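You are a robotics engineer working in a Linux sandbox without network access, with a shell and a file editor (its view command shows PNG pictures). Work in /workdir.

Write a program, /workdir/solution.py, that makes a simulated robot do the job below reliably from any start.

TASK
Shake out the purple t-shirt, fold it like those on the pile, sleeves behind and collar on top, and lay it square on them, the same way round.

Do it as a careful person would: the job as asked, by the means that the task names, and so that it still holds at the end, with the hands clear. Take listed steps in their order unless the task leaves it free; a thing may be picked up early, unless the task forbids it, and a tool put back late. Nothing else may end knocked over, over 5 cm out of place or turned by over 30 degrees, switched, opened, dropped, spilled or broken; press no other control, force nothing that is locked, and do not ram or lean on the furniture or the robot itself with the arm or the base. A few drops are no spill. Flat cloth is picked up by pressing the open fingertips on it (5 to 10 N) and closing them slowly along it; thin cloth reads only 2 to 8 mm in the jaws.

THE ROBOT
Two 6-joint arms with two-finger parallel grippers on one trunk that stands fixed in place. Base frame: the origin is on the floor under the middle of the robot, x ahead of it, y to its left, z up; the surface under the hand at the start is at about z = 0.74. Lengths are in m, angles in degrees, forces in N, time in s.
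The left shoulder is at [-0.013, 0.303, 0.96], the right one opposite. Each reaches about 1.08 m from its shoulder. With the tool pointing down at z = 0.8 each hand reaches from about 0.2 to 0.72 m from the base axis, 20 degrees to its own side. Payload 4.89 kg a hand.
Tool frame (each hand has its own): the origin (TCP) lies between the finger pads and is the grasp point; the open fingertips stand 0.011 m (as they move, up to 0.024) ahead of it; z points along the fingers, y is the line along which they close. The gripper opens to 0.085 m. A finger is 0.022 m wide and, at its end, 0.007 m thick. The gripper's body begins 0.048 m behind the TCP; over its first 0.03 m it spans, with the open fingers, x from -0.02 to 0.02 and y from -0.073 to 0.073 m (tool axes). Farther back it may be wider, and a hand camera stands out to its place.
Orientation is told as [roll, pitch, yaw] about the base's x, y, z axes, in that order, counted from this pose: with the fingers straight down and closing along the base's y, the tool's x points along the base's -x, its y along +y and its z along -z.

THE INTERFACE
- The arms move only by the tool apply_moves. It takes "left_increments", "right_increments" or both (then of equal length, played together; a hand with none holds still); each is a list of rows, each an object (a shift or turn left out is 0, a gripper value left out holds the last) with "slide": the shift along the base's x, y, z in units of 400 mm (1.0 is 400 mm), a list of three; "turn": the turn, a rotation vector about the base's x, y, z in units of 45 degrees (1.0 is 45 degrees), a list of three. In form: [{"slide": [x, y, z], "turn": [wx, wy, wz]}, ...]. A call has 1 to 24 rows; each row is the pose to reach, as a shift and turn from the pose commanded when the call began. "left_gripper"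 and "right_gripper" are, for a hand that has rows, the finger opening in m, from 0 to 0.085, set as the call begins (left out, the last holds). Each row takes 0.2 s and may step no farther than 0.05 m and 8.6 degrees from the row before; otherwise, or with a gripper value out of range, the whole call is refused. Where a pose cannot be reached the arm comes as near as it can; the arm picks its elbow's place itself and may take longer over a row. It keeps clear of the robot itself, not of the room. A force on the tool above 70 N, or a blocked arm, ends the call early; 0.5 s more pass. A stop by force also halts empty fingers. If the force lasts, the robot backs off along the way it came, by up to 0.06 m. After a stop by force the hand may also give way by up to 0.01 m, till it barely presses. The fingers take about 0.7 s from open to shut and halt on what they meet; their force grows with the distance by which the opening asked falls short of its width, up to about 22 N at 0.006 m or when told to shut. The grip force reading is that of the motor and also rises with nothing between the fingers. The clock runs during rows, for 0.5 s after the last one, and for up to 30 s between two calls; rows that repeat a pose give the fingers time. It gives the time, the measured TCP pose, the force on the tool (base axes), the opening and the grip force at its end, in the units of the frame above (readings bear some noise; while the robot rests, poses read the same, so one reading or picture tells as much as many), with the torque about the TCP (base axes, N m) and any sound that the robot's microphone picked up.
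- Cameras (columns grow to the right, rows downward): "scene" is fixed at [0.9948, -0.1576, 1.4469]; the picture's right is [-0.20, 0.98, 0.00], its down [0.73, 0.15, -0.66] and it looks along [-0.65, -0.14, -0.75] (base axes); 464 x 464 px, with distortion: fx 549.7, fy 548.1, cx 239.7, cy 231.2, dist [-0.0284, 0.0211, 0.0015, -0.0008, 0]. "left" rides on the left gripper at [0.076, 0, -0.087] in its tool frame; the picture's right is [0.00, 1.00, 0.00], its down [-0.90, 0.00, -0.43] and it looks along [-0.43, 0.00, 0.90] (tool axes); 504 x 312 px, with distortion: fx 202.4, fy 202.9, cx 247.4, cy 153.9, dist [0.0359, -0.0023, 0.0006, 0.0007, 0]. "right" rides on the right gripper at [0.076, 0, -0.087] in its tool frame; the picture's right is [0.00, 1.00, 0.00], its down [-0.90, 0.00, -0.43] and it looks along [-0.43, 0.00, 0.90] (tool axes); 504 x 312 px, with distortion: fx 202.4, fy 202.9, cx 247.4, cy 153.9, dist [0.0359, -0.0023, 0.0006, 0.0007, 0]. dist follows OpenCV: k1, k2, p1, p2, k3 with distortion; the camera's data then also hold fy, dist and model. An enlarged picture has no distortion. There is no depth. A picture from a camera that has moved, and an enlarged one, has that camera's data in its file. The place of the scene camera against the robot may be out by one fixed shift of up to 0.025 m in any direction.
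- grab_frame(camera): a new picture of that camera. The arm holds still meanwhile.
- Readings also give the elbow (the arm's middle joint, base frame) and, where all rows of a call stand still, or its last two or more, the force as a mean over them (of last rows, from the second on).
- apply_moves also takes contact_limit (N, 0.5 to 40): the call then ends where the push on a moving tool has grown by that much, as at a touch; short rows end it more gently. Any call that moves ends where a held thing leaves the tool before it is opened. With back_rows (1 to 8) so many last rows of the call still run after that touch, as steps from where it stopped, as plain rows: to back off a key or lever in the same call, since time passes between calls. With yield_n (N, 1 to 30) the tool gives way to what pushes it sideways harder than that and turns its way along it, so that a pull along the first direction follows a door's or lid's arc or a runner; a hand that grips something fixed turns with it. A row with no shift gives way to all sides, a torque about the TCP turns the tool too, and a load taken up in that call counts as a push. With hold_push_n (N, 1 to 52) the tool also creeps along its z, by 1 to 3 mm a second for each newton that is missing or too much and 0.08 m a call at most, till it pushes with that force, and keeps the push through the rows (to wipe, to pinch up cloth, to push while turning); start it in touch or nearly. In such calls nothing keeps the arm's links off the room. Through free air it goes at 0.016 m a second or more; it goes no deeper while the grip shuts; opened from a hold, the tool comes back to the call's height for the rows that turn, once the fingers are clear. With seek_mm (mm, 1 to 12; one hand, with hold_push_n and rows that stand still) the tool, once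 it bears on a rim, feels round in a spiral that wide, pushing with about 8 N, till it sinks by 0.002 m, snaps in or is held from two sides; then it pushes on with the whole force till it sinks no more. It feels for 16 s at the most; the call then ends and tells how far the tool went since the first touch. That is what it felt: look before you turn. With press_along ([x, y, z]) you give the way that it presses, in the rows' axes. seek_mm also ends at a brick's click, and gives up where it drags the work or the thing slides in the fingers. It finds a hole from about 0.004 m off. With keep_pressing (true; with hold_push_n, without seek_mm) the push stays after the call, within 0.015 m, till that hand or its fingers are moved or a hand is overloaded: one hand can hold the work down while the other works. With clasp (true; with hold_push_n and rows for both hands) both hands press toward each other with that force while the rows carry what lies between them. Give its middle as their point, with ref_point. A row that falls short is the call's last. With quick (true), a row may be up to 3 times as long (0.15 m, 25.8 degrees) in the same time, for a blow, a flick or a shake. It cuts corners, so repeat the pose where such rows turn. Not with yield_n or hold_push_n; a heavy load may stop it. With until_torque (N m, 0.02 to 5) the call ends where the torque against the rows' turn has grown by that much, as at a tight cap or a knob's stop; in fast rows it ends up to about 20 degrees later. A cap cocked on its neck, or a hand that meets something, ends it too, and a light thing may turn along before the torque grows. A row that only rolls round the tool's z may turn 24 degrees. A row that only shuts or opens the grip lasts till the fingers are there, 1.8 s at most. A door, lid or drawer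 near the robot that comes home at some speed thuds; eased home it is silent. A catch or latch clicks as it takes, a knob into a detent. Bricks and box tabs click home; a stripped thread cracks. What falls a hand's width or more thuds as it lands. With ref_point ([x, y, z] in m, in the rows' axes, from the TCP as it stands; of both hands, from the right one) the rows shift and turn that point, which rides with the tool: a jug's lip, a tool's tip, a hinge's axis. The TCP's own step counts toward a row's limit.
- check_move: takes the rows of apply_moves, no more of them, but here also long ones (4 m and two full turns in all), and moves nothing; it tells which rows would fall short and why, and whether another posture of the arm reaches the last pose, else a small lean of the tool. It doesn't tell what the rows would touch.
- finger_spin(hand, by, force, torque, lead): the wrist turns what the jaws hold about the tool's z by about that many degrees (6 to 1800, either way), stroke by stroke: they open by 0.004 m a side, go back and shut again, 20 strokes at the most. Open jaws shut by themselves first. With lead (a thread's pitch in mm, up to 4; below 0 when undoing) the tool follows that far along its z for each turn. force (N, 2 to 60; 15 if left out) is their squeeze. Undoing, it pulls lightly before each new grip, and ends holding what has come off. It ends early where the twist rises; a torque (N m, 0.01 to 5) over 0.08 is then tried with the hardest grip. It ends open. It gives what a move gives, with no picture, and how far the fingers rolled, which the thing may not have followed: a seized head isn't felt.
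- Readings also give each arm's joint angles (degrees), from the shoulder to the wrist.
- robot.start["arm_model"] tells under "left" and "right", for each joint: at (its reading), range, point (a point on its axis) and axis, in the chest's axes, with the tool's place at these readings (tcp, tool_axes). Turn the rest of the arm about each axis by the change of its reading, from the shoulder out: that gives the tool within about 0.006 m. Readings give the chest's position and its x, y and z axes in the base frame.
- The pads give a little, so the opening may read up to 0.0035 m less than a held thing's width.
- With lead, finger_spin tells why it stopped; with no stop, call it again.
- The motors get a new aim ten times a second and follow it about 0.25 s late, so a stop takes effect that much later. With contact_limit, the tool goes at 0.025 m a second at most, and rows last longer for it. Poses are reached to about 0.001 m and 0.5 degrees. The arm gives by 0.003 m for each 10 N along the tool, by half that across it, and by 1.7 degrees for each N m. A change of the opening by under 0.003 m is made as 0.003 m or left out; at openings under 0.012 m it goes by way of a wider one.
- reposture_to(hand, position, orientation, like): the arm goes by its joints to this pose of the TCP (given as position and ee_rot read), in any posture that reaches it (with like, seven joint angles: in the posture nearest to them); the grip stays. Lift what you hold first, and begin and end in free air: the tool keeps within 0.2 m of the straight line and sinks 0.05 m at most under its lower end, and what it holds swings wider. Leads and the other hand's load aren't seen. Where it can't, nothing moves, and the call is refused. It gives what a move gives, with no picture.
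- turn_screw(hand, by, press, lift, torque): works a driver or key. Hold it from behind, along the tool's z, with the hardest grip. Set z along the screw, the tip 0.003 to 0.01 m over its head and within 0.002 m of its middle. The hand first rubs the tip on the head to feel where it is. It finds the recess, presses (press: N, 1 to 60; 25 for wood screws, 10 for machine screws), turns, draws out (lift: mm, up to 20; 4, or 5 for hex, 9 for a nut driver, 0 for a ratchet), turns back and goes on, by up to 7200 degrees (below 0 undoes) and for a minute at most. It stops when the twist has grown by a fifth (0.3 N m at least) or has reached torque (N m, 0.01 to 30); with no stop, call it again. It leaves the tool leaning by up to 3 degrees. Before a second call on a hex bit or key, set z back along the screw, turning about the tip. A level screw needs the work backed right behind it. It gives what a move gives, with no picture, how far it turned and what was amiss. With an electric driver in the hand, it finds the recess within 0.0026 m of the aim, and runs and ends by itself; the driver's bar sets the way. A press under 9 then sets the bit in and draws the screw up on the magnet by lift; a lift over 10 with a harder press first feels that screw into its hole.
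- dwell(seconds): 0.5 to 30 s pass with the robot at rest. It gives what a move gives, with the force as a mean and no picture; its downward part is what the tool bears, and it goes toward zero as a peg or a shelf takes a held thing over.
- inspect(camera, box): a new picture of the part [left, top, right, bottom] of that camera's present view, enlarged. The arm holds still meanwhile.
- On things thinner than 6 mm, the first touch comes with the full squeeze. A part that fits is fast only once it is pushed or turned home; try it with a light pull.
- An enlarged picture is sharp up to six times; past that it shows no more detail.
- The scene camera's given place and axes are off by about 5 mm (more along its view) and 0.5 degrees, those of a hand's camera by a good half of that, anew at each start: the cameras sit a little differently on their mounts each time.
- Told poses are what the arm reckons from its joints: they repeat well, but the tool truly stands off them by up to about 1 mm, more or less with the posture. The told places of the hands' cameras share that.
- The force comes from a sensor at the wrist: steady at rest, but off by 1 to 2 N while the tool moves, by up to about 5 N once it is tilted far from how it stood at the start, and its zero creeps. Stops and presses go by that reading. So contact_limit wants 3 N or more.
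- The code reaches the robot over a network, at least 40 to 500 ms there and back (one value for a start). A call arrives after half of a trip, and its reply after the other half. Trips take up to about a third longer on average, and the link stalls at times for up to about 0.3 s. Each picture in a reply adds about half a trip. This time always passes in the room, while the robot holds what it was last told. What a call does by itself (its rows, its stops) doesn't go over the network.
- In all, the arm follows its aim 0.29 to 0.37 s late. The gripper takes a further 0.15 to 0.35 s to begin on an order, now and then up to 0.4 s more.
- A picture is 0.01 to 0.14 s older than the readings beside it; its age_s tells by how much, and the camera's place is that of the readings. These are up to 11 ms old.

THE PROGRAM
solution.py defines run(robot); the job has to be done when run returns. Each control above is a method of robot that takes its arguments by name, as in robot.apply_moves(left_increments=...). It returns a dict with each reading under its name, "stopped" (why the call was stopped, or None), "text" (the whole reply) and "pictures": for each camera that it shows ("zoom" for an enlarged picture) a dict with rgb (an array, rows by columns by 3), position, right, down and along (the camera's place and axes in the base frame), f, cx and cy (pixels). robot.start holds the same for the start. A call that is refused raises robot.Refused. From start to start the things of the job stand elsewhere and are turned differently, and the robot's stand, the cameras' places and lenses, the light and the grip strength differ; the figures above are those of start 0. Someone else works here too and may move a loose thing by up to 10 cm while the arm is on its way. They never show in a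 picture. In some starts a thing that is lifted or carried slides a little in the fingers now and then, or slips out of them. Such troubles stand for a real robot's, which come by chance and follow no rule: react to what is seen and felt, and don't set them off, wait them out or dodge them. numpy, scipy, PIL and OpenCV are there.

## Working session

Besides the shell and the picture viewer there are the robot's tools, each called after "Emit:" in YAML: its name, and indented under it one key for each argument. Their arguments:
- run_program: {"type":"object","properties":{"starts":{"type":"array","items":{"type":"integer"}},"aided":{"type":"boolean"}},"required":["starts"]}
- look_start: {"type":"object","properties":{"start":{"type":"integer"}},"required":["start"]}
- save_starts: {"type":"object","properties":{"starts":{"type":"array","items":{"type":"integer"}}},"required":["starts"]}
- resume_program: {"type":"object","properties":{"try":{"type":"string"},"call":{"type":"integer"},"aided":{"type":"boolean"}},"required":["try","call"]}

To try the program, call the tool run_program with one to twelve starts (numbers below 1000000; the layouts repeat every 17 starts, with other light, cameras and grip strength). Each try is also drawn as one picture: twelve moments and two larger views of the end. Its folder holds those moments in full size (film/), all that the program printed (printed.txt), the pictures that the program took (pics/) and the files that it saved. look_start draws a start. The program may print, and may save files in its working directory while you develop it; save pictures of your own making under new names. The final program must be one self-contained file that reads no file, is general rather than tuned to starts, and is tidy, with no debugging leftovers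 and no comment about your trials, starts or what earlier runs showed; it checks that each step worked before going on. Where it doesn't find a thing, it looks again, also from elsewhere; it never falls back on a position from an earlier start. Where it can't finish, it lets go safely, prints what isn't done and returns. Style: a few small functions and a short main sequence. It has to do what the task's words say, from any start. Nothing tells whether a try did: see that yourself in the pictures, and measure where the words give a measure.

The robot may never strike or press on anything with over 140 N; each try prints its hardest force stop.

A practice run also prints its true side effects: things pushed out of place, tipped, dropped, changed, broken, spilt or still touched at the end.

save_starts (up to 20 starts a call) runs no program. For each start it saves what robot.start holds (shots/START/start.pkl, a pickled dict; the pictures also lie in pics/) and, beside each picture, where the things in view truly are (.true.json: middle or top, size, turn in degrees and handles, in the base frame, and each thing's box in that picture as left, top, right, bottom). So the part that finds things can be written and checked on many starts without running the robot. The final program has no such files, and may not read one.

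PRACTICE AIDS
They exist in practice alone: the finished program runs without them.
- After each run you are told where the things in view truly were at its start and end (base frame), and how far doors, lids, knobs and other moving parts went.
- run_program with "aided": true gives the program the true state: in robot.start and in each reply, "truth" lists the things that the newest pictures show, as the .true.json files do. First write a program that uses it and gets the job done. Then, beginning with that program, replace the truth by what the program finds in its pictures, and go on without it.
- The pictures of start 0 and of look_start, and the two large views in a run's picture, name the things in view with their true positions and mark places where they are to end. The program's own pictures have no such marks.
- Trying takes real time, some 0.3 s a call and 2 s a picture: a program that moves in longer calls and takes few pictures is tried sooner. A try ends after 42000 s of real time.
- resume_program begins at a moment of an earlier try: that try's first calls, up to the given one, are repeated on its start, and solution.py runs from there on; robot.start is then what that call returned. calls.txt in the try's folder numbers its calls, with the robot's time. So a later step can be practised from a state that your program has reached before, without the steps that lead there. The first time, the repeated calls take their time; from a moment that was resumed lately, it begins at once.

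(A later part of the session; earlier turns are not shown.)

```bash
cd /workdir; cat dev/e5.py; cat dev/mk.py; cat dev/mock1.py; cat dev/lay.py; cat dev/geo.py; cat dev/vs.py; cat dev/tile.py
```

```text
def W(p, z, lean=(0, 0), turn=0): return [p[0], p[1], z, lean[0], lean[1], turn]
def assign(pts):
    pts = sorted(pts, key=lambda p: -p[0][1] if np.ndim(p[0]) else -p[1]); return dict(zip(('left', 'right'), pts))
def nearest(p): return min(SIDE, key=lambda h: norm(p - BASE[h][:2]) + (.0 if h == MAIN[0] else .25))
MAIN = ['left']
def frame(b):
    H = np.array(b.t['own_corners'][:2])[:, :2]; N = np.array(b.t['neck'][:2]); o = H.mean(0); v = unit(N - o)
    return o, perp(v), v, (H[0] - o) @ perp(v) < 0
def lay_pair(b, pts, closing, inward, end, m, half, prof, line):
    """prof: (distance short of the end, height); m: travel direction; line: from right hand to left."""
    jobs = {}; turn = wrap(angle(line) - angle(pts['left'] - pts['right']))
    c0 = (pts['left'] + pts['right']) / 2; h0 = norm(pts['left'] - pts['right']) / 2; l0 = angle(pts['left'] - pts['right'])
    for h, s in SIDE.items():
        c1 = (c0 + end - prof[0][0] * m) / 2
        way = [W(pts[h], 0), W(c0 + s * heading(l0) * min(h0 + .03, half), .14), W(c1 + s * heading(l0 + turn / 2) * half * .95, prof[0][1] - .04, turn=turn / 2)]
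        way += [W(end - k * m + s * half * line, z, turn=turn) for k, z in prof]
        jobs[h] = (closing, way)
    b.cut = len(prof) - 1
    b.handle(jobs, {h: inward for h in SIDE}, step=.045)
def hems(b):
    o, e, v, down = frame(b); H = np.array(b.t['own_corners'][:2])[:, :2]
    v = perp(unit(H[0] - H[1])); v = v * np.sign(v @ (np.array(b.t['neck'][:2]) - o))
    return assign([p + .012 * v + .012 * unit(o - p) for p in H]), v, down
def arc(a, c, top, z1, lean, n=6, side=np.zeros(2)):
    d = unit(c - a)
    return [W(a + (c - a) * t, .004 + (z1 - .004) * t + top * (1 - abs(2 * t - 1) ** 1.5), lean * t * d + side) for t in np.linspace(0, 1, n + 1)[1:]]
def side_folds(b, V, pts):
    F = V.get('F', .092); o, e, v, _ = frame(b)
    def job(s, what, pts):
        N = np.array(b.t['neck'][:2]); oo = o
        x, y = s * ((pts - oo) @ e), (pts - oo) @ v
        band = (y > .25) if what == 's' else abs(y - V['hemy']) < .012
        tip = band & (x > x[band].max() - (.012 if what == 's' else .004)); x0 = x[band].max() - (.018 if what == 's' else .013); y0 = y[tip].mean()
        P = lambda x, y: oo + s * x * e + y * v
        held = x0 - .02; b.say('   fold', what, s, round(x0, 3), round(y0, 3))
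        free = what == 'h' or b.height[cell(P(x0 + .075, y0))] < .06
        held = held if free else x0 - .008
        return angle(e if free else v), [W(P(x0, y0), 0)] + arc(P(held, y0), P(2 * F - held + .01, y0), V.get('top', .7) * (held - F), .016 + V['lean'] * .00025 + (.006 if what == 's' else 0), V['lean'], 6 if what == 's' else 6)
    for s in (-1, 1):
        if V['side'] == '2':
            jobs = dict(left=job(s, 'h', pts), right=job(s, 's', pts))
            b.handle(jobs, {h: -s * e * abs(heading(j[0]) @ e) for h, j in jobs.items()}, step=.035); pts = b.look(o + .22 * v, 'side')
        else:
            for what in V['side']:
                j = job(s, what, pts); h = nearest(np.array(j[1][0][:2]))
                b.handle({h: j}, {h: -s * e * abs(heading(j[0]) @ e)}, step=.035); pts = b.look(o + .22 * v, 'side' + what)
    return pts
def box(pts, v):
    a = cv2.minAreaRect((pts * 1000).astype(np.float32))[2]; v = heading(angle(v) + wrap(a - angle(v), 90)); e = perp(v)
    x0, x1 = np.percentile(pts @ e, [2, 98]); y0, y1 = np.percentile(pts @ v, [1, 99])
    return (x0 + x1) / 2 * e + (y0 - .002) * v, e, v, (x1 - x0) / .96, (y1 - y0) / .98
def half_fold(b, V, pts):
    o, e, v, w, L = box(pts, frame(b)[2]); b.say('   strip', round(w, 3), round(L, 3))
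    x, y = (pts - o) @ e, (pts - o) @ v; P = lambda x, y: o + x * e + y * v
    half = V['half']
    if half == 'auto': half = 'collar' if v[1] > 0 else 'hem'
    sg = 1 if half == 'collar' else -1; js = []
    for s in ((1, -1) if V.get('hands', 2) == 2 else (0,)):
        endband = (y > L - .05) & (y < L - .03) if sg > 0 else (y < .03)
        x0 = s * ((s * x[endband]).max() - .02) if s else 0
        col = abs(x - x0) < .008; y0 = y[col].max() - .013 if sg > 0 else y[col].min() + .013
        held = y0 - sg * .02
        js.append([W(P(x0, y0), 0)] + arc(P(x0, held), P(x0, L - .012 - held), V.get('top2', .13), .042, 40, 8))
    jobs = {h: (angle(v), w) for h, w in (assign([(np.array(j[0][:2]), j) for j in js]).items() if len(js) == 2 else [])}
    jobs = {h: (c, w[1]) for h, (c, w) in jobs.items()} or {nearest(o): (angle(v), js[0])}
    b.cut = 4
    b.handle(jobs, {h: -sg * v for h in jobs}, force=9, thick=.004, step=.04)
    return b.look(P(0, .11 if sg > 0 else .33), 'half', .018), -sg * v, half == 'hem'
def transfer(b, V, pts, v, flipped):
    o, e, v, w, L = box(pts, v); b.say('   package', round(w, 3), round(L, 3))
    pv = heading(b.p['yaw'] + 90); pe = perp(pv); po = np.array(b.p['centre'][:2]) - pv * L / 2
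    P = lambda q: o + q[0] * e + q[1] * v
    Q = lambda q: po + q[0] * pe * (-1 if flipped else 1) + q[1] * pv
    kind = V['T']; i = .013
    if kind[0] == 's': spots = [(-w / 2 + i, y) for y in ((.025, L - .03) if kind[1] == '2' else (L / 2,))]; inw = np.array([1., 0]); depth = w
    if kind[0] == 'f': spots = [(x, i) for x in ((w / 2 - .022, .022 - w / 2) if kind[1] == '2' else (0,))]; inw = np.array([0, 1.]); depth = L
    w0 = P(inw) - o; w1 = Q(inw) - po; turn = wrap(angle(w1) - angle(-w0 if flipped else w0)); depth -= .033
    prof = [(depth + .07, .12), (depth - .05, .125), (.04, .10), (0, .075)] if kind[2] == 'd' else [(depth + .02, depth + .07), (depth - .04, depth + .02), (depth * .4, .05 + depth * .5), (0, .075)]
    js = []; mid = np.mean(spots, 0)
    for q in spots:
        q = np.array(q); end = Q(q + .02 * inw)
        c1 = (P(mid) + Q(mid + .02 * inw) + prof[0][0] * w1) / 2; r = P(q) - P(mid)
        way = [W(P(q), 0), W(P(q) + w0 * (.02 if kind[2] == 'd' else .08), .06 if kind[2] == 'd' else .13), W(c1 + norm(r) * heading(angle(r) + turn / 2), prof[0][1], turn=turn / 2)]
        way += [W(end + k * w1, z, -w1 * 40 * (1 - min(k / depth, 1)), turn) for k, z in prof]
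        js.append((end, way))
    jobs = {h: (angle(w0), j[1]) for h, j in assign(js).items()} if len(js) == 2 else {'right': (angle(w0), js[0][1])}
    b.cut = 3
    b.handle(jobs, {h: w0 for h in jobs}, force=V.get('force', 12), thick=.014, step=.035)
    b.look(np.array(b.p['centre'][:2]), 'placed', .06)
def fling(b, P, t, rows):
    pts, v, down = hems(b); turn = wrap(angle(t) - angle(pts['left'] - pts['right'])); c0 = (pts['left'] + pts['right']) / 2; l0 = angle(pts['left'] - pts['right'])
    paths = b.plan({h: (angle(v), [W(pts[h], 0), W(pts[h], .15), W(c0 + s * .15 * heading(l0 + turn / 2), .4, turn=turn / 2)] + [W(P(s * .151 - .02, d), z, -perp(-t) * 0, turn) for d, z in rows]) for h, s in SIDE.items()})
    b.pinch({h: p[0] for h, p in paths.items()}, {h: v for h in SIDE})
    for p in paths.values(): p[4:-2, 3:5] = p[4:-2, 3:5][np.argmax(norm(p[4:-2, 3:5]))]; p[3, 3:5] = p[4, 3:5]
    b.go({h: p[1:4] for h, p in paths.items()}); b.log('hung'); b.pic('scene')
    b.go({h: p[4:] for h, p in paths.items()}, step=.148, quick=True); b.log('flung')
    b.release(paths); b.look(P(0, .25), 'fling')
def run(robot):
    b = Bot(robot); sc = robot.start['pictures']['scene']
    V = VARIANTS[str(round(float(sc['f']) + float(sc['position'][0]), 3))]; b.say(V)
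    def block(c, yaw, size, z):
        d = GRID - c; b.height[(abs(d @ heading(yaw)) < size[0] / 2 + .008) & (abs(d @ heading(yaw + 90)) < size[1] / 2 + .008)] = z
    b.t = [t for t in robot.start['truth'] if 'purple' in t['name']][0]
    S = assign([np.array(p[:2]) for p in b.t['own_corners'][2:]]); Z = np.zeros(2)
    if V['start'] % 17 == 1:
        block([.624, .552], -97, [.27, .26], .087); block([.685, -.235], -121, [.189, .229], .042); b.height[GRID[..., 0] < .44] = -.3
        b.p = dict(centre=[.685, -.235], yaw=-121); X, Y = np.eye(2)
        S['left'] = S['left'] + [0, .008]
        lay_pair(b, S, angle(S['left'] - S['right']) + 90, Z, np.array([.50, .11]), -X, .238, [(.28, .38), (.20, .19), (.08, .06), (0, .015)], Y)
        b.look(np.array([.66, .12]), 'sleeves'); pts, v, _ = hems(b)
        lay_pair(b, pts, angle(v), v, np.array([.885, .135]), X, .151, [(.445, .39), (.365, .23), (.23, .10), (.09, .04), (0, .014)], Y)
        pts = b.look(np.array([.68, .135]), 'hem')
    else:
        MAIN[0] = 'right'; n = heading(-45.); t = perp(n); O = np.array([.696, -.25]) - .221 * n; P = lambda u, d: O + u * t + d * n
        block(P(.372, .235), -37, [.26, .27], .087); block([.38, -.522], -121, [.189, .229], .042); b.height[(GRID - O) @ n < -.01] = -.3
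        b.p = dict(centre=[.38, -.522], yaw=-121); sg = V['sg']
        lay_pair(b, S, angle(S['left'] - S['right']) + 90, Z, P(sg * .15 - .04, .22), sg * t, .238, [(.42, .40), (.30, .24), (.12, .07), (0, .015)], -n)
        b.look(P(-.03, .22), 'sleeves'); pts, v, down = hems(b)
        if V['lay']:
            sg = -np.sign(v @ t) * (1 if down else -1) * V['lay']
            lay_pair(b, pts, angle(v), v, P(.125 if sg > 0 else -.24, .24), sg * t, .151, [(.50, .47), (.37, .30), (.22, .13), (.09, .04), (0, .014)], -n)
            pts = b.look(P(-.03, .22), 'hem')
        if V['lay'] < 1:
            for rows in V['fling']: fling(b, P, t, rows)
            return
    pts = side_folds(b, V, pts)
    transfer(b, V, *half_fold(b, V, pts))
    print('done', b.last['clock'])
import pickle
def key(k):
    sc=pickle.load(open(f'/workdir/shots/{k}/start.pkl','rb'))['pictures']['scene']; return str(round(float(sc['f'])+float(sc['position'][0]),3))
def build(files,V):
    D={key(k):dict(v,start=k) for k,v in V.items()}; assert len(D)==len(V)
    open('/workdir/solution.py','w').write(''.join(open('/workdir/dev/'+f).read() for f in files)+'VARIANTS = '+repr(D)+'\n'); print(list(V))
"""kinematic mock with a drawn shirt: checks for bugs only"""
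import sys, os, pickle, json, time, numpy as np, cv2, importlib.util
sys.path.insert(0,'/workdir/dev'); import geo
from scipy.spatial.transform import Rotation as Rot
R0=np.diag([-1.,1,-1])
FLAT=np.array([(.161,0),(.161,.266),(.2,.265),(.245,.335),(.135,.398),(.052,.446),(0,.428)]); FLAT=np.vstack([FLAT,FLAT[-2::-1]*[-1,1]])
STRIP=np.array([(.095,0),(.095,.42),(.052,.446),(-.052,.446),(-.095,.42),(-.095,0)])
class Robot:
    class Refused(Exception): pass
    def __init__(s,k,script):
        s.start=pickle.load(open(f'/workdir/shots/{k}/start.pkl','rb')); s.start['truth']=json.load(open(f'/workdir/shots/{k}/pics/000_scene.true.json'))['things']+json.load(open(f'/workdir/shots/{k}/pics/000_left.true.json'))['things']
        s.st={k:v for k,v in s.start.items() if k not in('pictures','truth')}; s.script=script; s.n=0
    def apply_moves(s,**a):
        n=0
        for h in('left','right'):
            rows=a.get(h+'_increments')
            if rows is None: continue
            assert 1<=len(rows)<=24 and n in (0,len(rows)); n=len(rows); pp=np.zeros(3); pr=Rot.identity()
            for r in rows:
                p=np.array(r.get('slide',[0,0,0]))*.4; q=Rot.from_rotvec(np.array(r.get('turn',[0,0,0]))*45,degrees=True); k=3 if a.get('quick') else 1
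                assert np.linalg.norm(p-pp)<=.05*k and np.degrees((q*pr.inv()).magnitude())<=8.6*k,(p,pp)
                pp,pr=p,q
            s.st[h+'_position']=(s.st[h+'_position']+pp).tolist()
            s.st[h+'_ee_rot']=(pr*Rot.from_euler('xyz',s.st[h+'_ee_rot'],degrees=True)).as_euler('xyz',degrees=True).tolist()
            if h+'_gripper' in a: s.st[h+'_gripper_width']=max(a[h+'_gripper'],.002)
        s.st['clock']=round(s.st['clock']+n*.2+.9,1)
        return dict(s.st)
    def grab_frame(s,camera,**k):
        p=dict(s.start['pictures'][camera])
        if camera=='scene': return dict(pictures={camera:p},truth=[])
        R=Rot.from_euler('xyz',s.st[camera+'_ee_rot'],degrees=True).as_matrix()@R0
        p.update(position=s.st[camera+'_position']+R@[.076,0,-.087],right=R@[0,1,0],down=R@[-.903,0,-.43],along=R@[-.43,0,.903])
        poly,o,a=s.script(s); v=np.array([np.cos(np.radians(a)),np.sin(np.radians(a))]); e=np.array([-v[1],v[0]])
        w=lambda q:np.column_stack([o+q[:,:1]*e+q[:,1:]*v,np.full(len(q),.748)])
        im=np.full((312,504,3),170,np.uint8); cv2.fillPoly(im,[geo.project(p,w(poly)).astype(np.int32)],(135,100,180)); p['rgb']=im
        c=w(np.array([(-.161,0),(.161,0),(-.245,.335),(.245,.335),(0,.428)])).round(3).tolist(); s.n+=1
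        return dict(pictures={camera:p},truth=[dict(name='purple',top_z=0,lies_open=0,own_corners=c[:4],neck=c[4])])
    inspect=grab_frame
if __name__=='__main__':
    sp=importlib.util.spec_from_file_location('m','/workdir/solution.py'); m=importlib.util.module_from_spec(sp); sp.loader.exec_module(m)
    os.makedirs('/tmp/mock',exist_ok=True); os.chdir('/tmp/mock'); k=int(sys.argv[1]); V=[v for v in m.VARIANTS.values() if v['start']==k][0]
    def script(s):
        ns=2 if V.get('side')=='2' else 4
        n=np.array([.7071,-.7071]); t=np.array([.7071,.7071]); O=np.array([.696,-.25])-.221*n
        first=(np.array([.8,.11]),180) if k%17==1 else (O+.22*n+(-V["sg"]*.185-.04)*t,45 if V['sg']>0 else 225)
        pose=(np.array([.915,.135]),180) if k%17==1 else (O+.24*n+.155*t,225) if V['sg']<0 else (O+.24*n-.27*t,45)
        if s.n==0: return (FLAT,*first)
        if s.n<=ns or V.get('lay',1)<1: return (FLAT,*pose)
        if s.n==ns+1: return (STRIP,*pose)
        hem=V['half']=='hem' or V['half']=='auto' and pose[1]==225
        return (np.array([(.095,0),(.095,.225),(-.095,.225),(-.095,0)])+[0,.22*hem],*pose)
    t0=time.time(); m.run(Robot(k,script)); print('cpu',round(time.time()-t0,1))
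import json,glob,numpy as np
L={}
for k in range(17):
    T={}
    for f in glob.glob(f'/workdir/shots/{k}/pics/*.true.json'):
        for t in json.load(open(f))['things']: T[t['name']]=t
    L[k]=T
if __name__=='__main__':
  for k,T in L.items():
    p=T.get('folded pink t-shirt'); h=T.get('purple t-shirt'); tub=[v for n,v in T.items() if 'tub' in n]
    if not p: print(k,'no pile',list(T)); continue
    c=np.array(p['centre'][:2]); a=np.radians(p['yaw']+90); v=np.array([np.cos(a),np.sin(a)]); e=np.array([-v[1],v[0]])
    out=[]
    for B in (np.array([.06,.42]),np.array([.06,-.42])):
        out.append([round(float(np.linalg.norm(c+x*.085*e+y*.10*v-B)),2) for x,y in ((1,-1),(1,0),(1,1),(-1,-1),(-1,1))])
    print(k,c,round(np.degrees(a)),'L NL,ML,FL,NR,FR',out[0],'R',out[1],'heap',h and h['centre'][:2],'tub',tub and tub[0]['centre'][:2])
import numpy as np, cv2, json, pickle
def load(path):
    p = json.load(open(path.replace('.png', '.json')))
    for k in ('position', 'right', 'down', 'along', 'dist'):
        if k in p: p[k] = np.array(p[k], float)
    p['rgb'] = cv2.imread(path)[..., ::-1].copy()
    return p
def project(p, P):
    d = P - p['position']
    z = d @ p['along']; z = np.where(z > 1e-3, z, np.nan)
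    x = d @ p['right'] / z; y = d @ p['down'] / z
    k1, k2, p1, p2, k3 = p.get('dist', np.zeros(5))
    r2 = x * x + y * y
    g = np.where(r2 < 4, 1 + k1 * r2 + k2 * r2 ** 2 + k3 * r2 ** 3, np.nan)
    xd = x * g + 2 * p1 * x * y + p2 * (r2 + 2 * x * x); yd = y * g + p1 * (r2 + 2 * y * y) + 2 * p2 * x * y
    return np.stack([p['f'] * xd + p['cx'], p.get('fy', p['f']) * yd + p['cy']], -1)
def ortho(p, x0, x1, y0, y1, res=.002, z=.74):
    X, Y = np.meshgrid(np.arange(x1, x0, -res), np.arange(y1, y0, -res), indexing='ij')
    uv = np.nan_to_num(project(p, np.stack([X, Y, np.full_like(X, z)], -1)), nan=-9).astype(np.float32)
    return cv2.remap(p['rgb'], uv[..., 0], uv[..., 1], cv2.INTER_LINEAR)
def stretch(side, tcp, zt):
    """wrist distance from the shoulder (limit 0.817)"""
    B = np.array([.06, .42 * side, .96]); W = tcp - .242 * zt - B
    r = np.hypot(W[..., 0], W[..., 1]); phi = np.arctan2(W[..., 1], W[..., 0]) + side * np.arcsin(np.clip(.134 / r, -1, 1))
    n = side * np.stack([np.sin(phi), -np.cos(phi), 0 * phi], -1)
    a = np.cross(n, zt) * side; a /= np.linalg.norm(a, axis=-1, keepdims=True)
    return np.linalg.norm(W - .134 * n - .1 * a, axis=-1)
import sys,glob; sys.path.insert(0,'/workdir/dev')
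from tile import *
run=sys.argv[1]; cols=int(sys.argv[2]); w=int(sys.argv[3]); rows=[]; skip=int(sys.argv[4])
for s in sys.argv[5:]:
    fs=sorted(glob.glob(f'/workdir/runs/{run}_start{s}/**/v[0-9]*.png',recursive=True))[skip:][-cols:] if skip<0 else sorted(glob.glob(f'/workdir/runs/{run}_start{s}/**/v[0-9]*.png',recursive=True))[skip:skip+cols]
    for f in fs:
        im=cv2.imread(f); im=np.clip(im*(200/max(60,np.percentile(im,90))),0,255).astype(np.uint8); cv2.putText(im,s+' '+os.path.basename(f)[1:-4],(3,18),0,.65,(0,0,255),2); rows.append(im)
    rows+=[np.zeros((w,w,3),np.uint8)]*(-len(fs)%cols)
tile(rows,cols=cols,w=w,h=w)
import sys, cv2, numpy as np, os
def tile(files, out='/workdir/v/a.png', cols=3, w=504, h=312):
    ims=[]
    for f in files:
        im=cv2.imread(f) if isinstance(f,str) else f
        s=min(w/im.shape[1],h/im.shape[0]); im=cv2.resize(im,None,fx=s,fy=s,interpolation=cv2.INTER_AREA if s<1 else cv2.INTER_CUBIC)[:h,:w]
        c=np.zeros((h,w,3),np.uint8); c[:im.shape[0],:im.shape[1]]=im
        if isinstance(f,str): cv2.putText(c,'/'.join(x for x in f.split('/')[-3:] if x not in('pics','runs','film')).replace('.png','').replace('start','s'),(3,13),0,.42,(0,255,255),1)
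        ims.append(c)
    while len(ims)%cols: ims.append(np.zeros((h,w,3),np.uint8))
    cv2.imwrite(out,np.vstack([np.hstack(ims[i:i+cols]) for i in range(0,len(ims),cols)]))
if __name__=='__main__':
    tile([f for f in sys.argv[4:] if os.path.exists(f)],cols=int(sys.argv[1]),w=int(sys.argv[2]),h=int(sys.argv[3]))
```

```bash
cd /workdir; ls runs; cat dev/t_survey.py; cat dev/t_hem.py; python3 dev/lay.py | head -40
```

```text
002_start1
003_start1
004_start1
004_start15
004_start5
005_start1
007_start1
007_start103
007_start120
007_start137
007_start154
007_start171
007_start18
007_start188
007_start35
007_start52
007_start69
007_start86
009_start1
009_start103
009_start120
009_start18
009_start23
009_start35
009_start40
009_start52
009_start57
009_start6
009_start69
009_start86
010_start1
010_start18
010_start23
010_start40
010_start57
010_start6
011_start0
011_start10
011_start11
011_start12
011_start13
011_start2
011_start3
011_start4
011_start5
011_start7
011_start8
011_start9
012_start1
012_start14
012_start15
012_start16
012_start21
012_start22
012_start24
012_start27
012_start29
012_start6
import sys,glob,re,time; sys.path.insert(0,'/workdir/dev')
exec(open('/workdir/dev/c1_arms.py').read()+open('/workdir/dev/c2_see.py').read())
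import geo; from lay import L; from tile import tile
ims=[]
for d in sorted(glob.glob('/workdir/runs/01[12]_start*'))[int(sys.argv[1]):int(sys.argv[2])]:
    k=int(d.split('start')[1]); T=L[k%17]; fs=sorted(f for f in glob.glob(d+'/pics/*.png') if '000_' not in f); P=[geo.load(f) for f in fs]; t0=time.time()
    views=[overhead(geo.load(f),.03) for f in glob.glob(d+'/pics/000*.png')]; near = (norm(GRID) > 0.35) & (norm(GRID) < 1.1)
    heap = max((largest(view.purple & near) for view in views), key=np.sum); c0=GRID[heap].mean(0)
    v=overhead(P[0],.01); sh=garment(v,v.purple&v.seen); c=sh.points.mean(0)
    t=Table.__new__(Table); es=[]
    for p in P[:1]:
        v=overhead(p,0); t.frame=table_edge(v,c); es.append((t.frame.angle.__round__(1),round((T['purple t-shirt']['centre'][:2]-t.frame.origin)@t.frame.y,3)))
    DBG.clear(); t.read([P[3],P[1],P[4]]); v2=overhead(P[-1],.038); pile=garment(v2,v2.pink&v2.seen); t.set_pile(pile); pk=T['folded pink t-shirt']
    print(k,'heap0',(c0-T['purple t-shirt']['centre'][:2]).round(3),es,'wall',[round(float(wall_depth(overhead(p,0),t.frame)),2) for p in (P[3],P[1])],DBG,'pile rough',(t.pile_at-pk['centre'][:2]).round(3),'err',t.pile.local(np.array(pk['centre'][:2])).round(3),round(wrap(t.pile.angle-pk['yaw']-90),1),t.pile_size.round(3),pile.whole,sh.whole,round(time.time()-t0,1))
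    o=geo.ortho(P[1],0,1.4,-1.1,1.0,.002,.74)[::-1,::-1][:700,:1050].copy()
    for m,col in ((t.relief==.09,(0,255,0)),(t.relief==.06,(255,255,0)),(t.relief>.5,(0,0,255)),(t.crowding==0,(255,0,0)),(t.relief==PILE_HEIGHT,(0,255,255))):
        cv2.drawContours(o,cv2.findContours(np.uint8(m),cv2.RETR_LIST,cv2.CHAIN_APPROX_NONE)[0],-1,col,2)
    j=int((c[1]+1.1)/.002); ims.append(o[100:650,max(j-300,0):j+330][::-1,::-1,::-1])
f=Frame(pk['centre'][:2],pk['yaw']+90); g=np.stack(np.meshgrid(np.arange(.15,-.15,-.0005),np.arange(.15,-.15,-.0005)),-1); Wd=f.world(g)
uv=geo.project(P[-1],np.dstack([Wd,np.full(g.shape[:2],.778)])).astype(np.float32); o=cv2.remap(P[-1]['rgb'],uv[...,0],uv[...,1],cv2.INTER_CUBIC)[...,::-1].copy()
cv2.rectangle(o,(300-189,300-229),(300+189,300+229),(0,255,0),1); cv2.drawContours(o,cv2.findContours(np.uint8(at(pile.mask,Wd)),cv2.RETR_LIST,cv2.CHAIN_APPROX_NONE)[0],-1,(255,0,0),1); ims.append(o)
tile(ims,cols=5,w=380,h=330)
import sys,glob,re,time; sys.path.insert(0,'/workdir/dev')
exec(''.join(open('/workdir/dev/'+f).read() for f in ('c1_arms.py','c2_see.py','c3_spread.py')))
import geo; from tile import tile
ims=[]
for d in sorted(glob.glob('/workdir/runs/009_start*'))+sorted(glob.glob('/workdir/runs/00[345]_start*')):
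    fs=sorted(f for f in glob.glob(d+'/pics/*.png') if '000_' not in f and 'scene' not in f)
    for f in fs[:5 if d[-2:] in('40','57') or '009' not in d else 2]:
        p=geo.load(f); v=overhead(p,.006); c=garment(v,v.purple&v.seen)
        if not c: continue
        t0=time.time(); hem,m=find_hem(c); fl=hem and flat_frame(c,hem); ms=abs(gaps(c,fit(c,hem,BODY),BODY)) if hem else np.ones(1)
        o=cv2.remap(p['rgb'],*np.nan_to_num(geo.project(p,np.dstack([GRID,np.full(GRID.shape[:2],.746)])),nan=-9).astype(np.float32).transpose(2,0,1),cv2.INTER_LINEAR)[...,::-1].copy()
        px=lambda q:tuple(((q-GRID[0,0])/CELL).round().astype(int)[::-1].tolist())
        if hem:
            for q in (fl.world(BODY) if fl else hem.world(HEM_END)): cv2.circle(o,px(q),2,(0,255,0) if fl else (0,255,255) if m<.009 else (0,0,255),-1)
        j,i=px(c.points.mean(0)); o=o[max(i-160,0):i+160,j-160:j+160][::-1,::-1].copy()
        cv2.putText(o,f"{d[-7:]} {m*1000:.1f} | {ms.mean()*1000:.1f} {np.percentile(ms,95)*1000:.0f} e{len(c.emblem)*4e-2:.0f}",(2,20),0,.7,(255,0,0),2); ims.append(o)
tile(ims,cols=9,w=210,h=210)
0 [ 0.453 -0.656] -63 L NL,ML,FL,NR,FR [1.04, 1.14, 1.24, 1.06, 1.26] R [0.44, 0.51, 0.59, 0.33, 0.51] heap [0.731, -0.352] tub []
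1 [ 0.685 -0.235] -31 L NL,ML,FL,NR,FR [0.79, 0.89, 0.99, 0.84, 1.03] R [0.66, 0.72, 0.78, 0.52, 0.67] heap [0.669, 0.165] tub [0.624, 0.552]
2 [ 0.417 -0.608] -44 L NL,ML,FL,NR,FR [0.96, 1.05, 1.15, 1.04, 1.22] R [0.35, 0.43, 0.53, 0.29, 0.49] heap [0.678, -0.335] tub []
3 [ 0.706 -0.168] -30 L NL,ML,FL,NR,FR [0.76, 0.86, 0.96, 0.8, 0.99] R [0.71, 0.76, 0.82, 0.57, 0.7] heap [0.716, 0.218] tub [0.711, 0.566]
4 [ 0.442 -0.67 ] -33 L NL,ML,FL,NR,FR [1.02, 1.11, 1.19, 1.14, 1.29] R [0.37, 0.46, 0.56, 0.37, 0.56] heap [0.696, -0.387] tub []
5 [ 0.585 -0.243] 19 L NL,ML,FL,NR,FR [0.74, 0.77, 0.81, 0.9, 0.96] R [0.46, 0.56, 0.66, 0.46, 0.66] heap [0.616, 0.168] tub [0.602, 0.562]
6 [ 0.38  -0.522] -31 L NL,ML,FL,NR,FR [0.86, 0.94, 1.02, 0.98, 1.13] R [0.28, 0.36, 0.46, 0.23, 0.43] heap [0.696, -0.25] tub []
7 [ 0.668 -0.132] 15 L NL,ML,FL,NR,FR [0.7, 0.75, 0.81, 0.85, 0.95] R [0.6, 0.69, 0.79, 0.56, 0.76] heap [0.666, 0.242] tub [0.638, 0.634]
8 [ 0.412 -0.58 ] -23 L NL,ML,FL,NR,FR [0.93, 1.0, 1.07, 1.06, 1.19] R [0.3, 0.39, 0.49, 0.3, 0.5] heap [0.677, -0.331] tub []
9 [ 0.452 -0.6  ] -31 L NL,ML,FL,NR,FR [0.96, 1.04, 1.13, 1.07, 1.22] R [0.35, 0.45, 0.55, 0.33, 0.53] heap [0.677, -0.331] tub []
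10 [ 0.748 -0.168] 15 L NL,ML,FL,NR,FR [0.78, 0.84, 0.9, 0.93, 1.03] R [0.65, 0.75, 0.84, 0.63, 0.83] heap [0.719, 0.215] tub [0.735, 0.61]
11 [ 0.447 -0.571] -57 L NL,ML,FL,NR,FR [0.95, 1.05, 1.15, 0.99, 1.18] R [0.4, 0.47, 0.55, 0.28, 0.46] heap [0.731, -0.281] tub []
12 [ 0.477 -0.58 ] -23 L NL,ML,FL,NR,FR [0.95, 1.03, 1.1, 1.08, 1.21] R [0.36, 0.46, 0.56, 0.35, 0.55] heap [0.731, -0.281] tub []
13 [ 0.454 -0.589] -25 L NL,ML,FL,NR,FR [0.95, 1.03, 1.1, 1.08, 1.21] R [0.34, 0.44, 0.54, 0.34, 0.53] heap [0.696, -0.321] tub []
14 [ 0.405 -0.557] -44 L NL,ML,FL,NR,FR [0.91, 1.0, 1.09, 0.99, 1.16] R [0.33, 0.41, 0.5, 0.25, 0.45] heap [0.696, -0.321] tub []
15 [ 0.621 -0.225] -25 L NL,ML,FL,NR,FR [0.73, 0.82, 0.92, 0.81, 0.98] R [0.6, 0.66, 0.72, 0.46, 0.62] heap [0.616, 0.142] tub [0.586, 0.518]
16 [ 0.463 -0.52 ] -15 L NL,ML,FL,NR,FR [0.89, 0.96, 1.03, 1.04, 1.15] R [0.33, 0.43, 0.52, 0.32, 0.52] heap [0.713, -0.229] tub []
```

```bash
cd /workdir; grep -o "VARIANTS.*" runs/009_start1/solution.py 2>/dev/null | head -c 3000; ls runs/009_start1; for s in 1 18 35 52 69 86 103 120 6 23; do head -1 runs/009_start$s/log.txt 2>/dev/null; done; python3 dev/vs.py 009 8 200 1 1 18 35 52 69 86 103 120; cat dev/lib2.py | sed -n 1,200p | grep -n "def look" -A22
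```

```text
VARIANTS[str(round(float(sc['f']) + float(sc['position'][0]), 3))]; b.say(V)
VARIANTS = {'528.871': {'side': 'sh', 'lean': 45, 'hemy': 0.04, 'half': 'collar', 'T': 's2d', 'start': 1}, '444.369': {'side': 'sh', 'lean': 0, 'hemy': 0.04, 'half': 'collar', 'T': 's2h', 'start': 18}, '610.34': {'side': 'sh', 'lean': 45, 'hemy': 0.08, 'half': 'collar', 'T': 's1d', 'start': 35}, '472.495': {'side': 'hs', 'lean': 45, 'hemy': 0.12, 'half': 'collar', 'T': 'f1h', 'start': 52}, '610.384': {'side': '2', 'lean': 45, 'hemy': 0.04, 'half': 'collar', 'T': 's2h', 'force': 18, 'top2': 0.16, 'start': 69}, '529.264': {'side': 'sh', 'lean': 45, 'hemy': 0.06, 'half': 'hem', 'top': 0.45, 'T': 'f2h', 'start': 86}, '610.359': {'side': 'sh', 'lean': 30, 'hemy': 0.06, 'half': 'hem', 'top': 0.9, 'hands': 1, 'T': 'f1h', 'start': 103}, '514.109': {'side': '2', 'lean': 45, 'hemy': 0.06, 'half': 'collar', 'top': 0.9, 'top2': 0.1, 'T': 'f2h', 'start': 120}, '507.204': {'side': 'sh', 'lean': 45, 'hemy': 0.04, 'half': 'auto', 'sg': -1, 'lay': 1, 'T': 's2h', 'start': 6}, '428.01': {'side': 'sh', 'lean': 45, 'hemy': 0.07, 'half': 'auto', 'sg': 1, 'lay': 1, 'T': 's2h', 'start': 23}, '580.013': {'sg': -1, 'lay': -1, 'fling': [[(0.1, 0.48), (-0.045, 0.48), (-0.19, 0.48), (-0.05, 0.47), (0.09, 0.45), (0.23, 0.42), (0.18, 0.285), (0.12, 0.155), (0.07, 0.04), (0.04, 0.015)], [(-0.2, 0.46), (-0.06, 0.46), (0.085, 0.46), (0.23, 0.44), (0.2, 0.3), (0.14, 0.17), (0.08, 0.05), (0.04, 0.015)], [(0.2, 0.5), (0.055, 0.5), (-0.09, 0.5), (-0.235, 0.48), (-0.095, 0.44), (0.05, 0.42), (0.195, 0.42), (0.21, 0.28), (0.14, 0.155), (0.07, 0.04), (0.04, 0.015)]], 'start': 40}, '608.616': {'sg': 1, 'lay': 0, 'fling': [[(0.2, 0.5), (0.055, 0.5), (-0.09, 0.5), (-0.235, 0.48), (-0.095, 0.44), (0.05, 0.42), (0.195, 0.42), (0.21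, 0.28), (0.14, 0.155), (0.07, 0.04), (0.04, 0.015)], [(0.1, 0.48), (-0.045, 0.48), (-0.19, 0.48), (-0.05, 0.47), (0.09, 0.45), (0.23, 0.42), (0.18, 0.285), (0.12, 0.155), (0.07, 0.04), (0.04, 0.015)], [(-0.2, 0.46), (-0.06, 0.46), (0.085, 0.46), (0.23, 0.44), (0.2, 0.3), (0.14, 0.17), (0.08, 0.05), (0.04, 0.015)]], 'start': 57}}
calls.txt
film
film.png
log.txt
pics
printed.txt
solution.py
v01_sleeves.png
v02_hem.png
v03_sides.png
v04_sideh.png
v05_sides.png
v06_sideh.png
v07_half.png
v08_placed.png
{'side': 'sh', 'lean': 45, 'hemy': 0.04, 'half': 'collar', 'T': 's2d', 'start': 1}
{'side': 'sh', 'lean': 0, 'hemy': 0.04, 'half': 'collar', 'T': 's2h', 'start': 18}
{'side': 'sh', 'lean': 45, 'hemy': 0.08, 'half': 'collar', 'T': 's1d', 'start': 35}
{'side': 'hs', 'lean': 45, 'hemy': 0.12, 'half': 'collar', 'T': 'f1h', 'start': 52}
{'side': '2', 'lean': 45, 'hemy': 0.04, 'half': 'collar', 'T': 's2h', 'force': 18, 'top2': 0.16, 'start': 69}
{'side': 'sh', 'lean': 45, 'hemy': 0.06, 'half': 'hem', 'top': 0.45, 'T': 'f2h', 'start': 86}
{'side': 'sh', 'lean': 30, 'hemy': 0.06, 'half': 'hem', 'top': 0.9, 'hands': 1, 'T': 'f1h', 'start': 103}
{'side': '2', 'lean': 45, 'hemy': 0.06, 'half': 'collar', 'top': 0.9, 'top2': 0.1, 'T': 'f2h', 'start': 120}
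{'side': 'sh', 'lean': 45, 'hemy': 0.04, 'half': 'auto', 'sg': -1, 'lay': 1, 'T': 's2h', 'start': 6}
{'side': 'sh', 'lean': 45, 'hemy': 0.07, 'half': 'auto', 'sg': 1, 'lay': 1, 'T': 's2h', 'start': 23}
138:    def look(s, c, tag='', z=.008):
139-        h = min(SIDE, key=lambda h: norm(c - BASE[h][:2])); d = unit(c - BASE[h][:2])
140-        want = np.r_[c - .08 * d, .41, 5 * d, angle(d)]
141-        S = np.array([want + np.r_[-k * d, 0, -k * 110 * d, 0] for k in np.arange(0, .3, .01)])
142-        s.travel({h: S[np.argmax(links(h, S)[1] < .80)]}, grip={h: .085})
143-        s.r.dwell(seconds=.5) if False else None
144-        pic = s.pic(h); s.top = top = overhead(pic, z); s.say('   T', tag, s.t['own_corners'], s.t['neck'], s.t['top_z'], s.t['lies_open'])
145-        i, j = cell(c); s.k += 1
146-        cv2.imwrite(f'v{s.k:02d}_{tag}.png', top[max(i - 160, 0):i + 160, j - 160:j + 160][::-1, ::-1, ::-1])
147-        return GRID[purple(top)]
148-def project(p, P):
149-    d = P - p['position']; z = np.maximum(d @ p['along'], 1e-3)
150-    x, y = d @ p['right'] / z, d @ p['down'] / z
151-    k1, k2, p1, p2, k3 = p.get('dist', np.zeros(5)); r2 = x * x + y * y
152-    g = 1 + r2 * (k1 + r2 * (k2 + r2 * k3))
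153-    u = p['f'] * (x * g + 2 * p1 * x * y + p2 * (r2 + 2 * x * x)) + p['cx']
154-    v = p.get('fy', p['f']) * (y * g + p1 * (r2 + 2 * y * y) + 2 * p2 * x * y) + p['cy']
155-    return np.where(r2 < 4, u, -9).astype(np.float32), np.where(r2 < 4, v, -9).astype(np.float32)
156-def overhead(p, z):
157-    return cv2.remap(np.ascontiguousarray(p['rgb']), *project(p, np.dstack([GRID, np.full(GRID.shape[:2], TABLE + z)])), cv2.INTER_LINEAR)
158-def largest(mask):
159-    lab, n = ndimage.label(mask)
160-    return lab == 1 + np.argmax(np.bincount(lab.ravel(), minlength=2)[1:])
```

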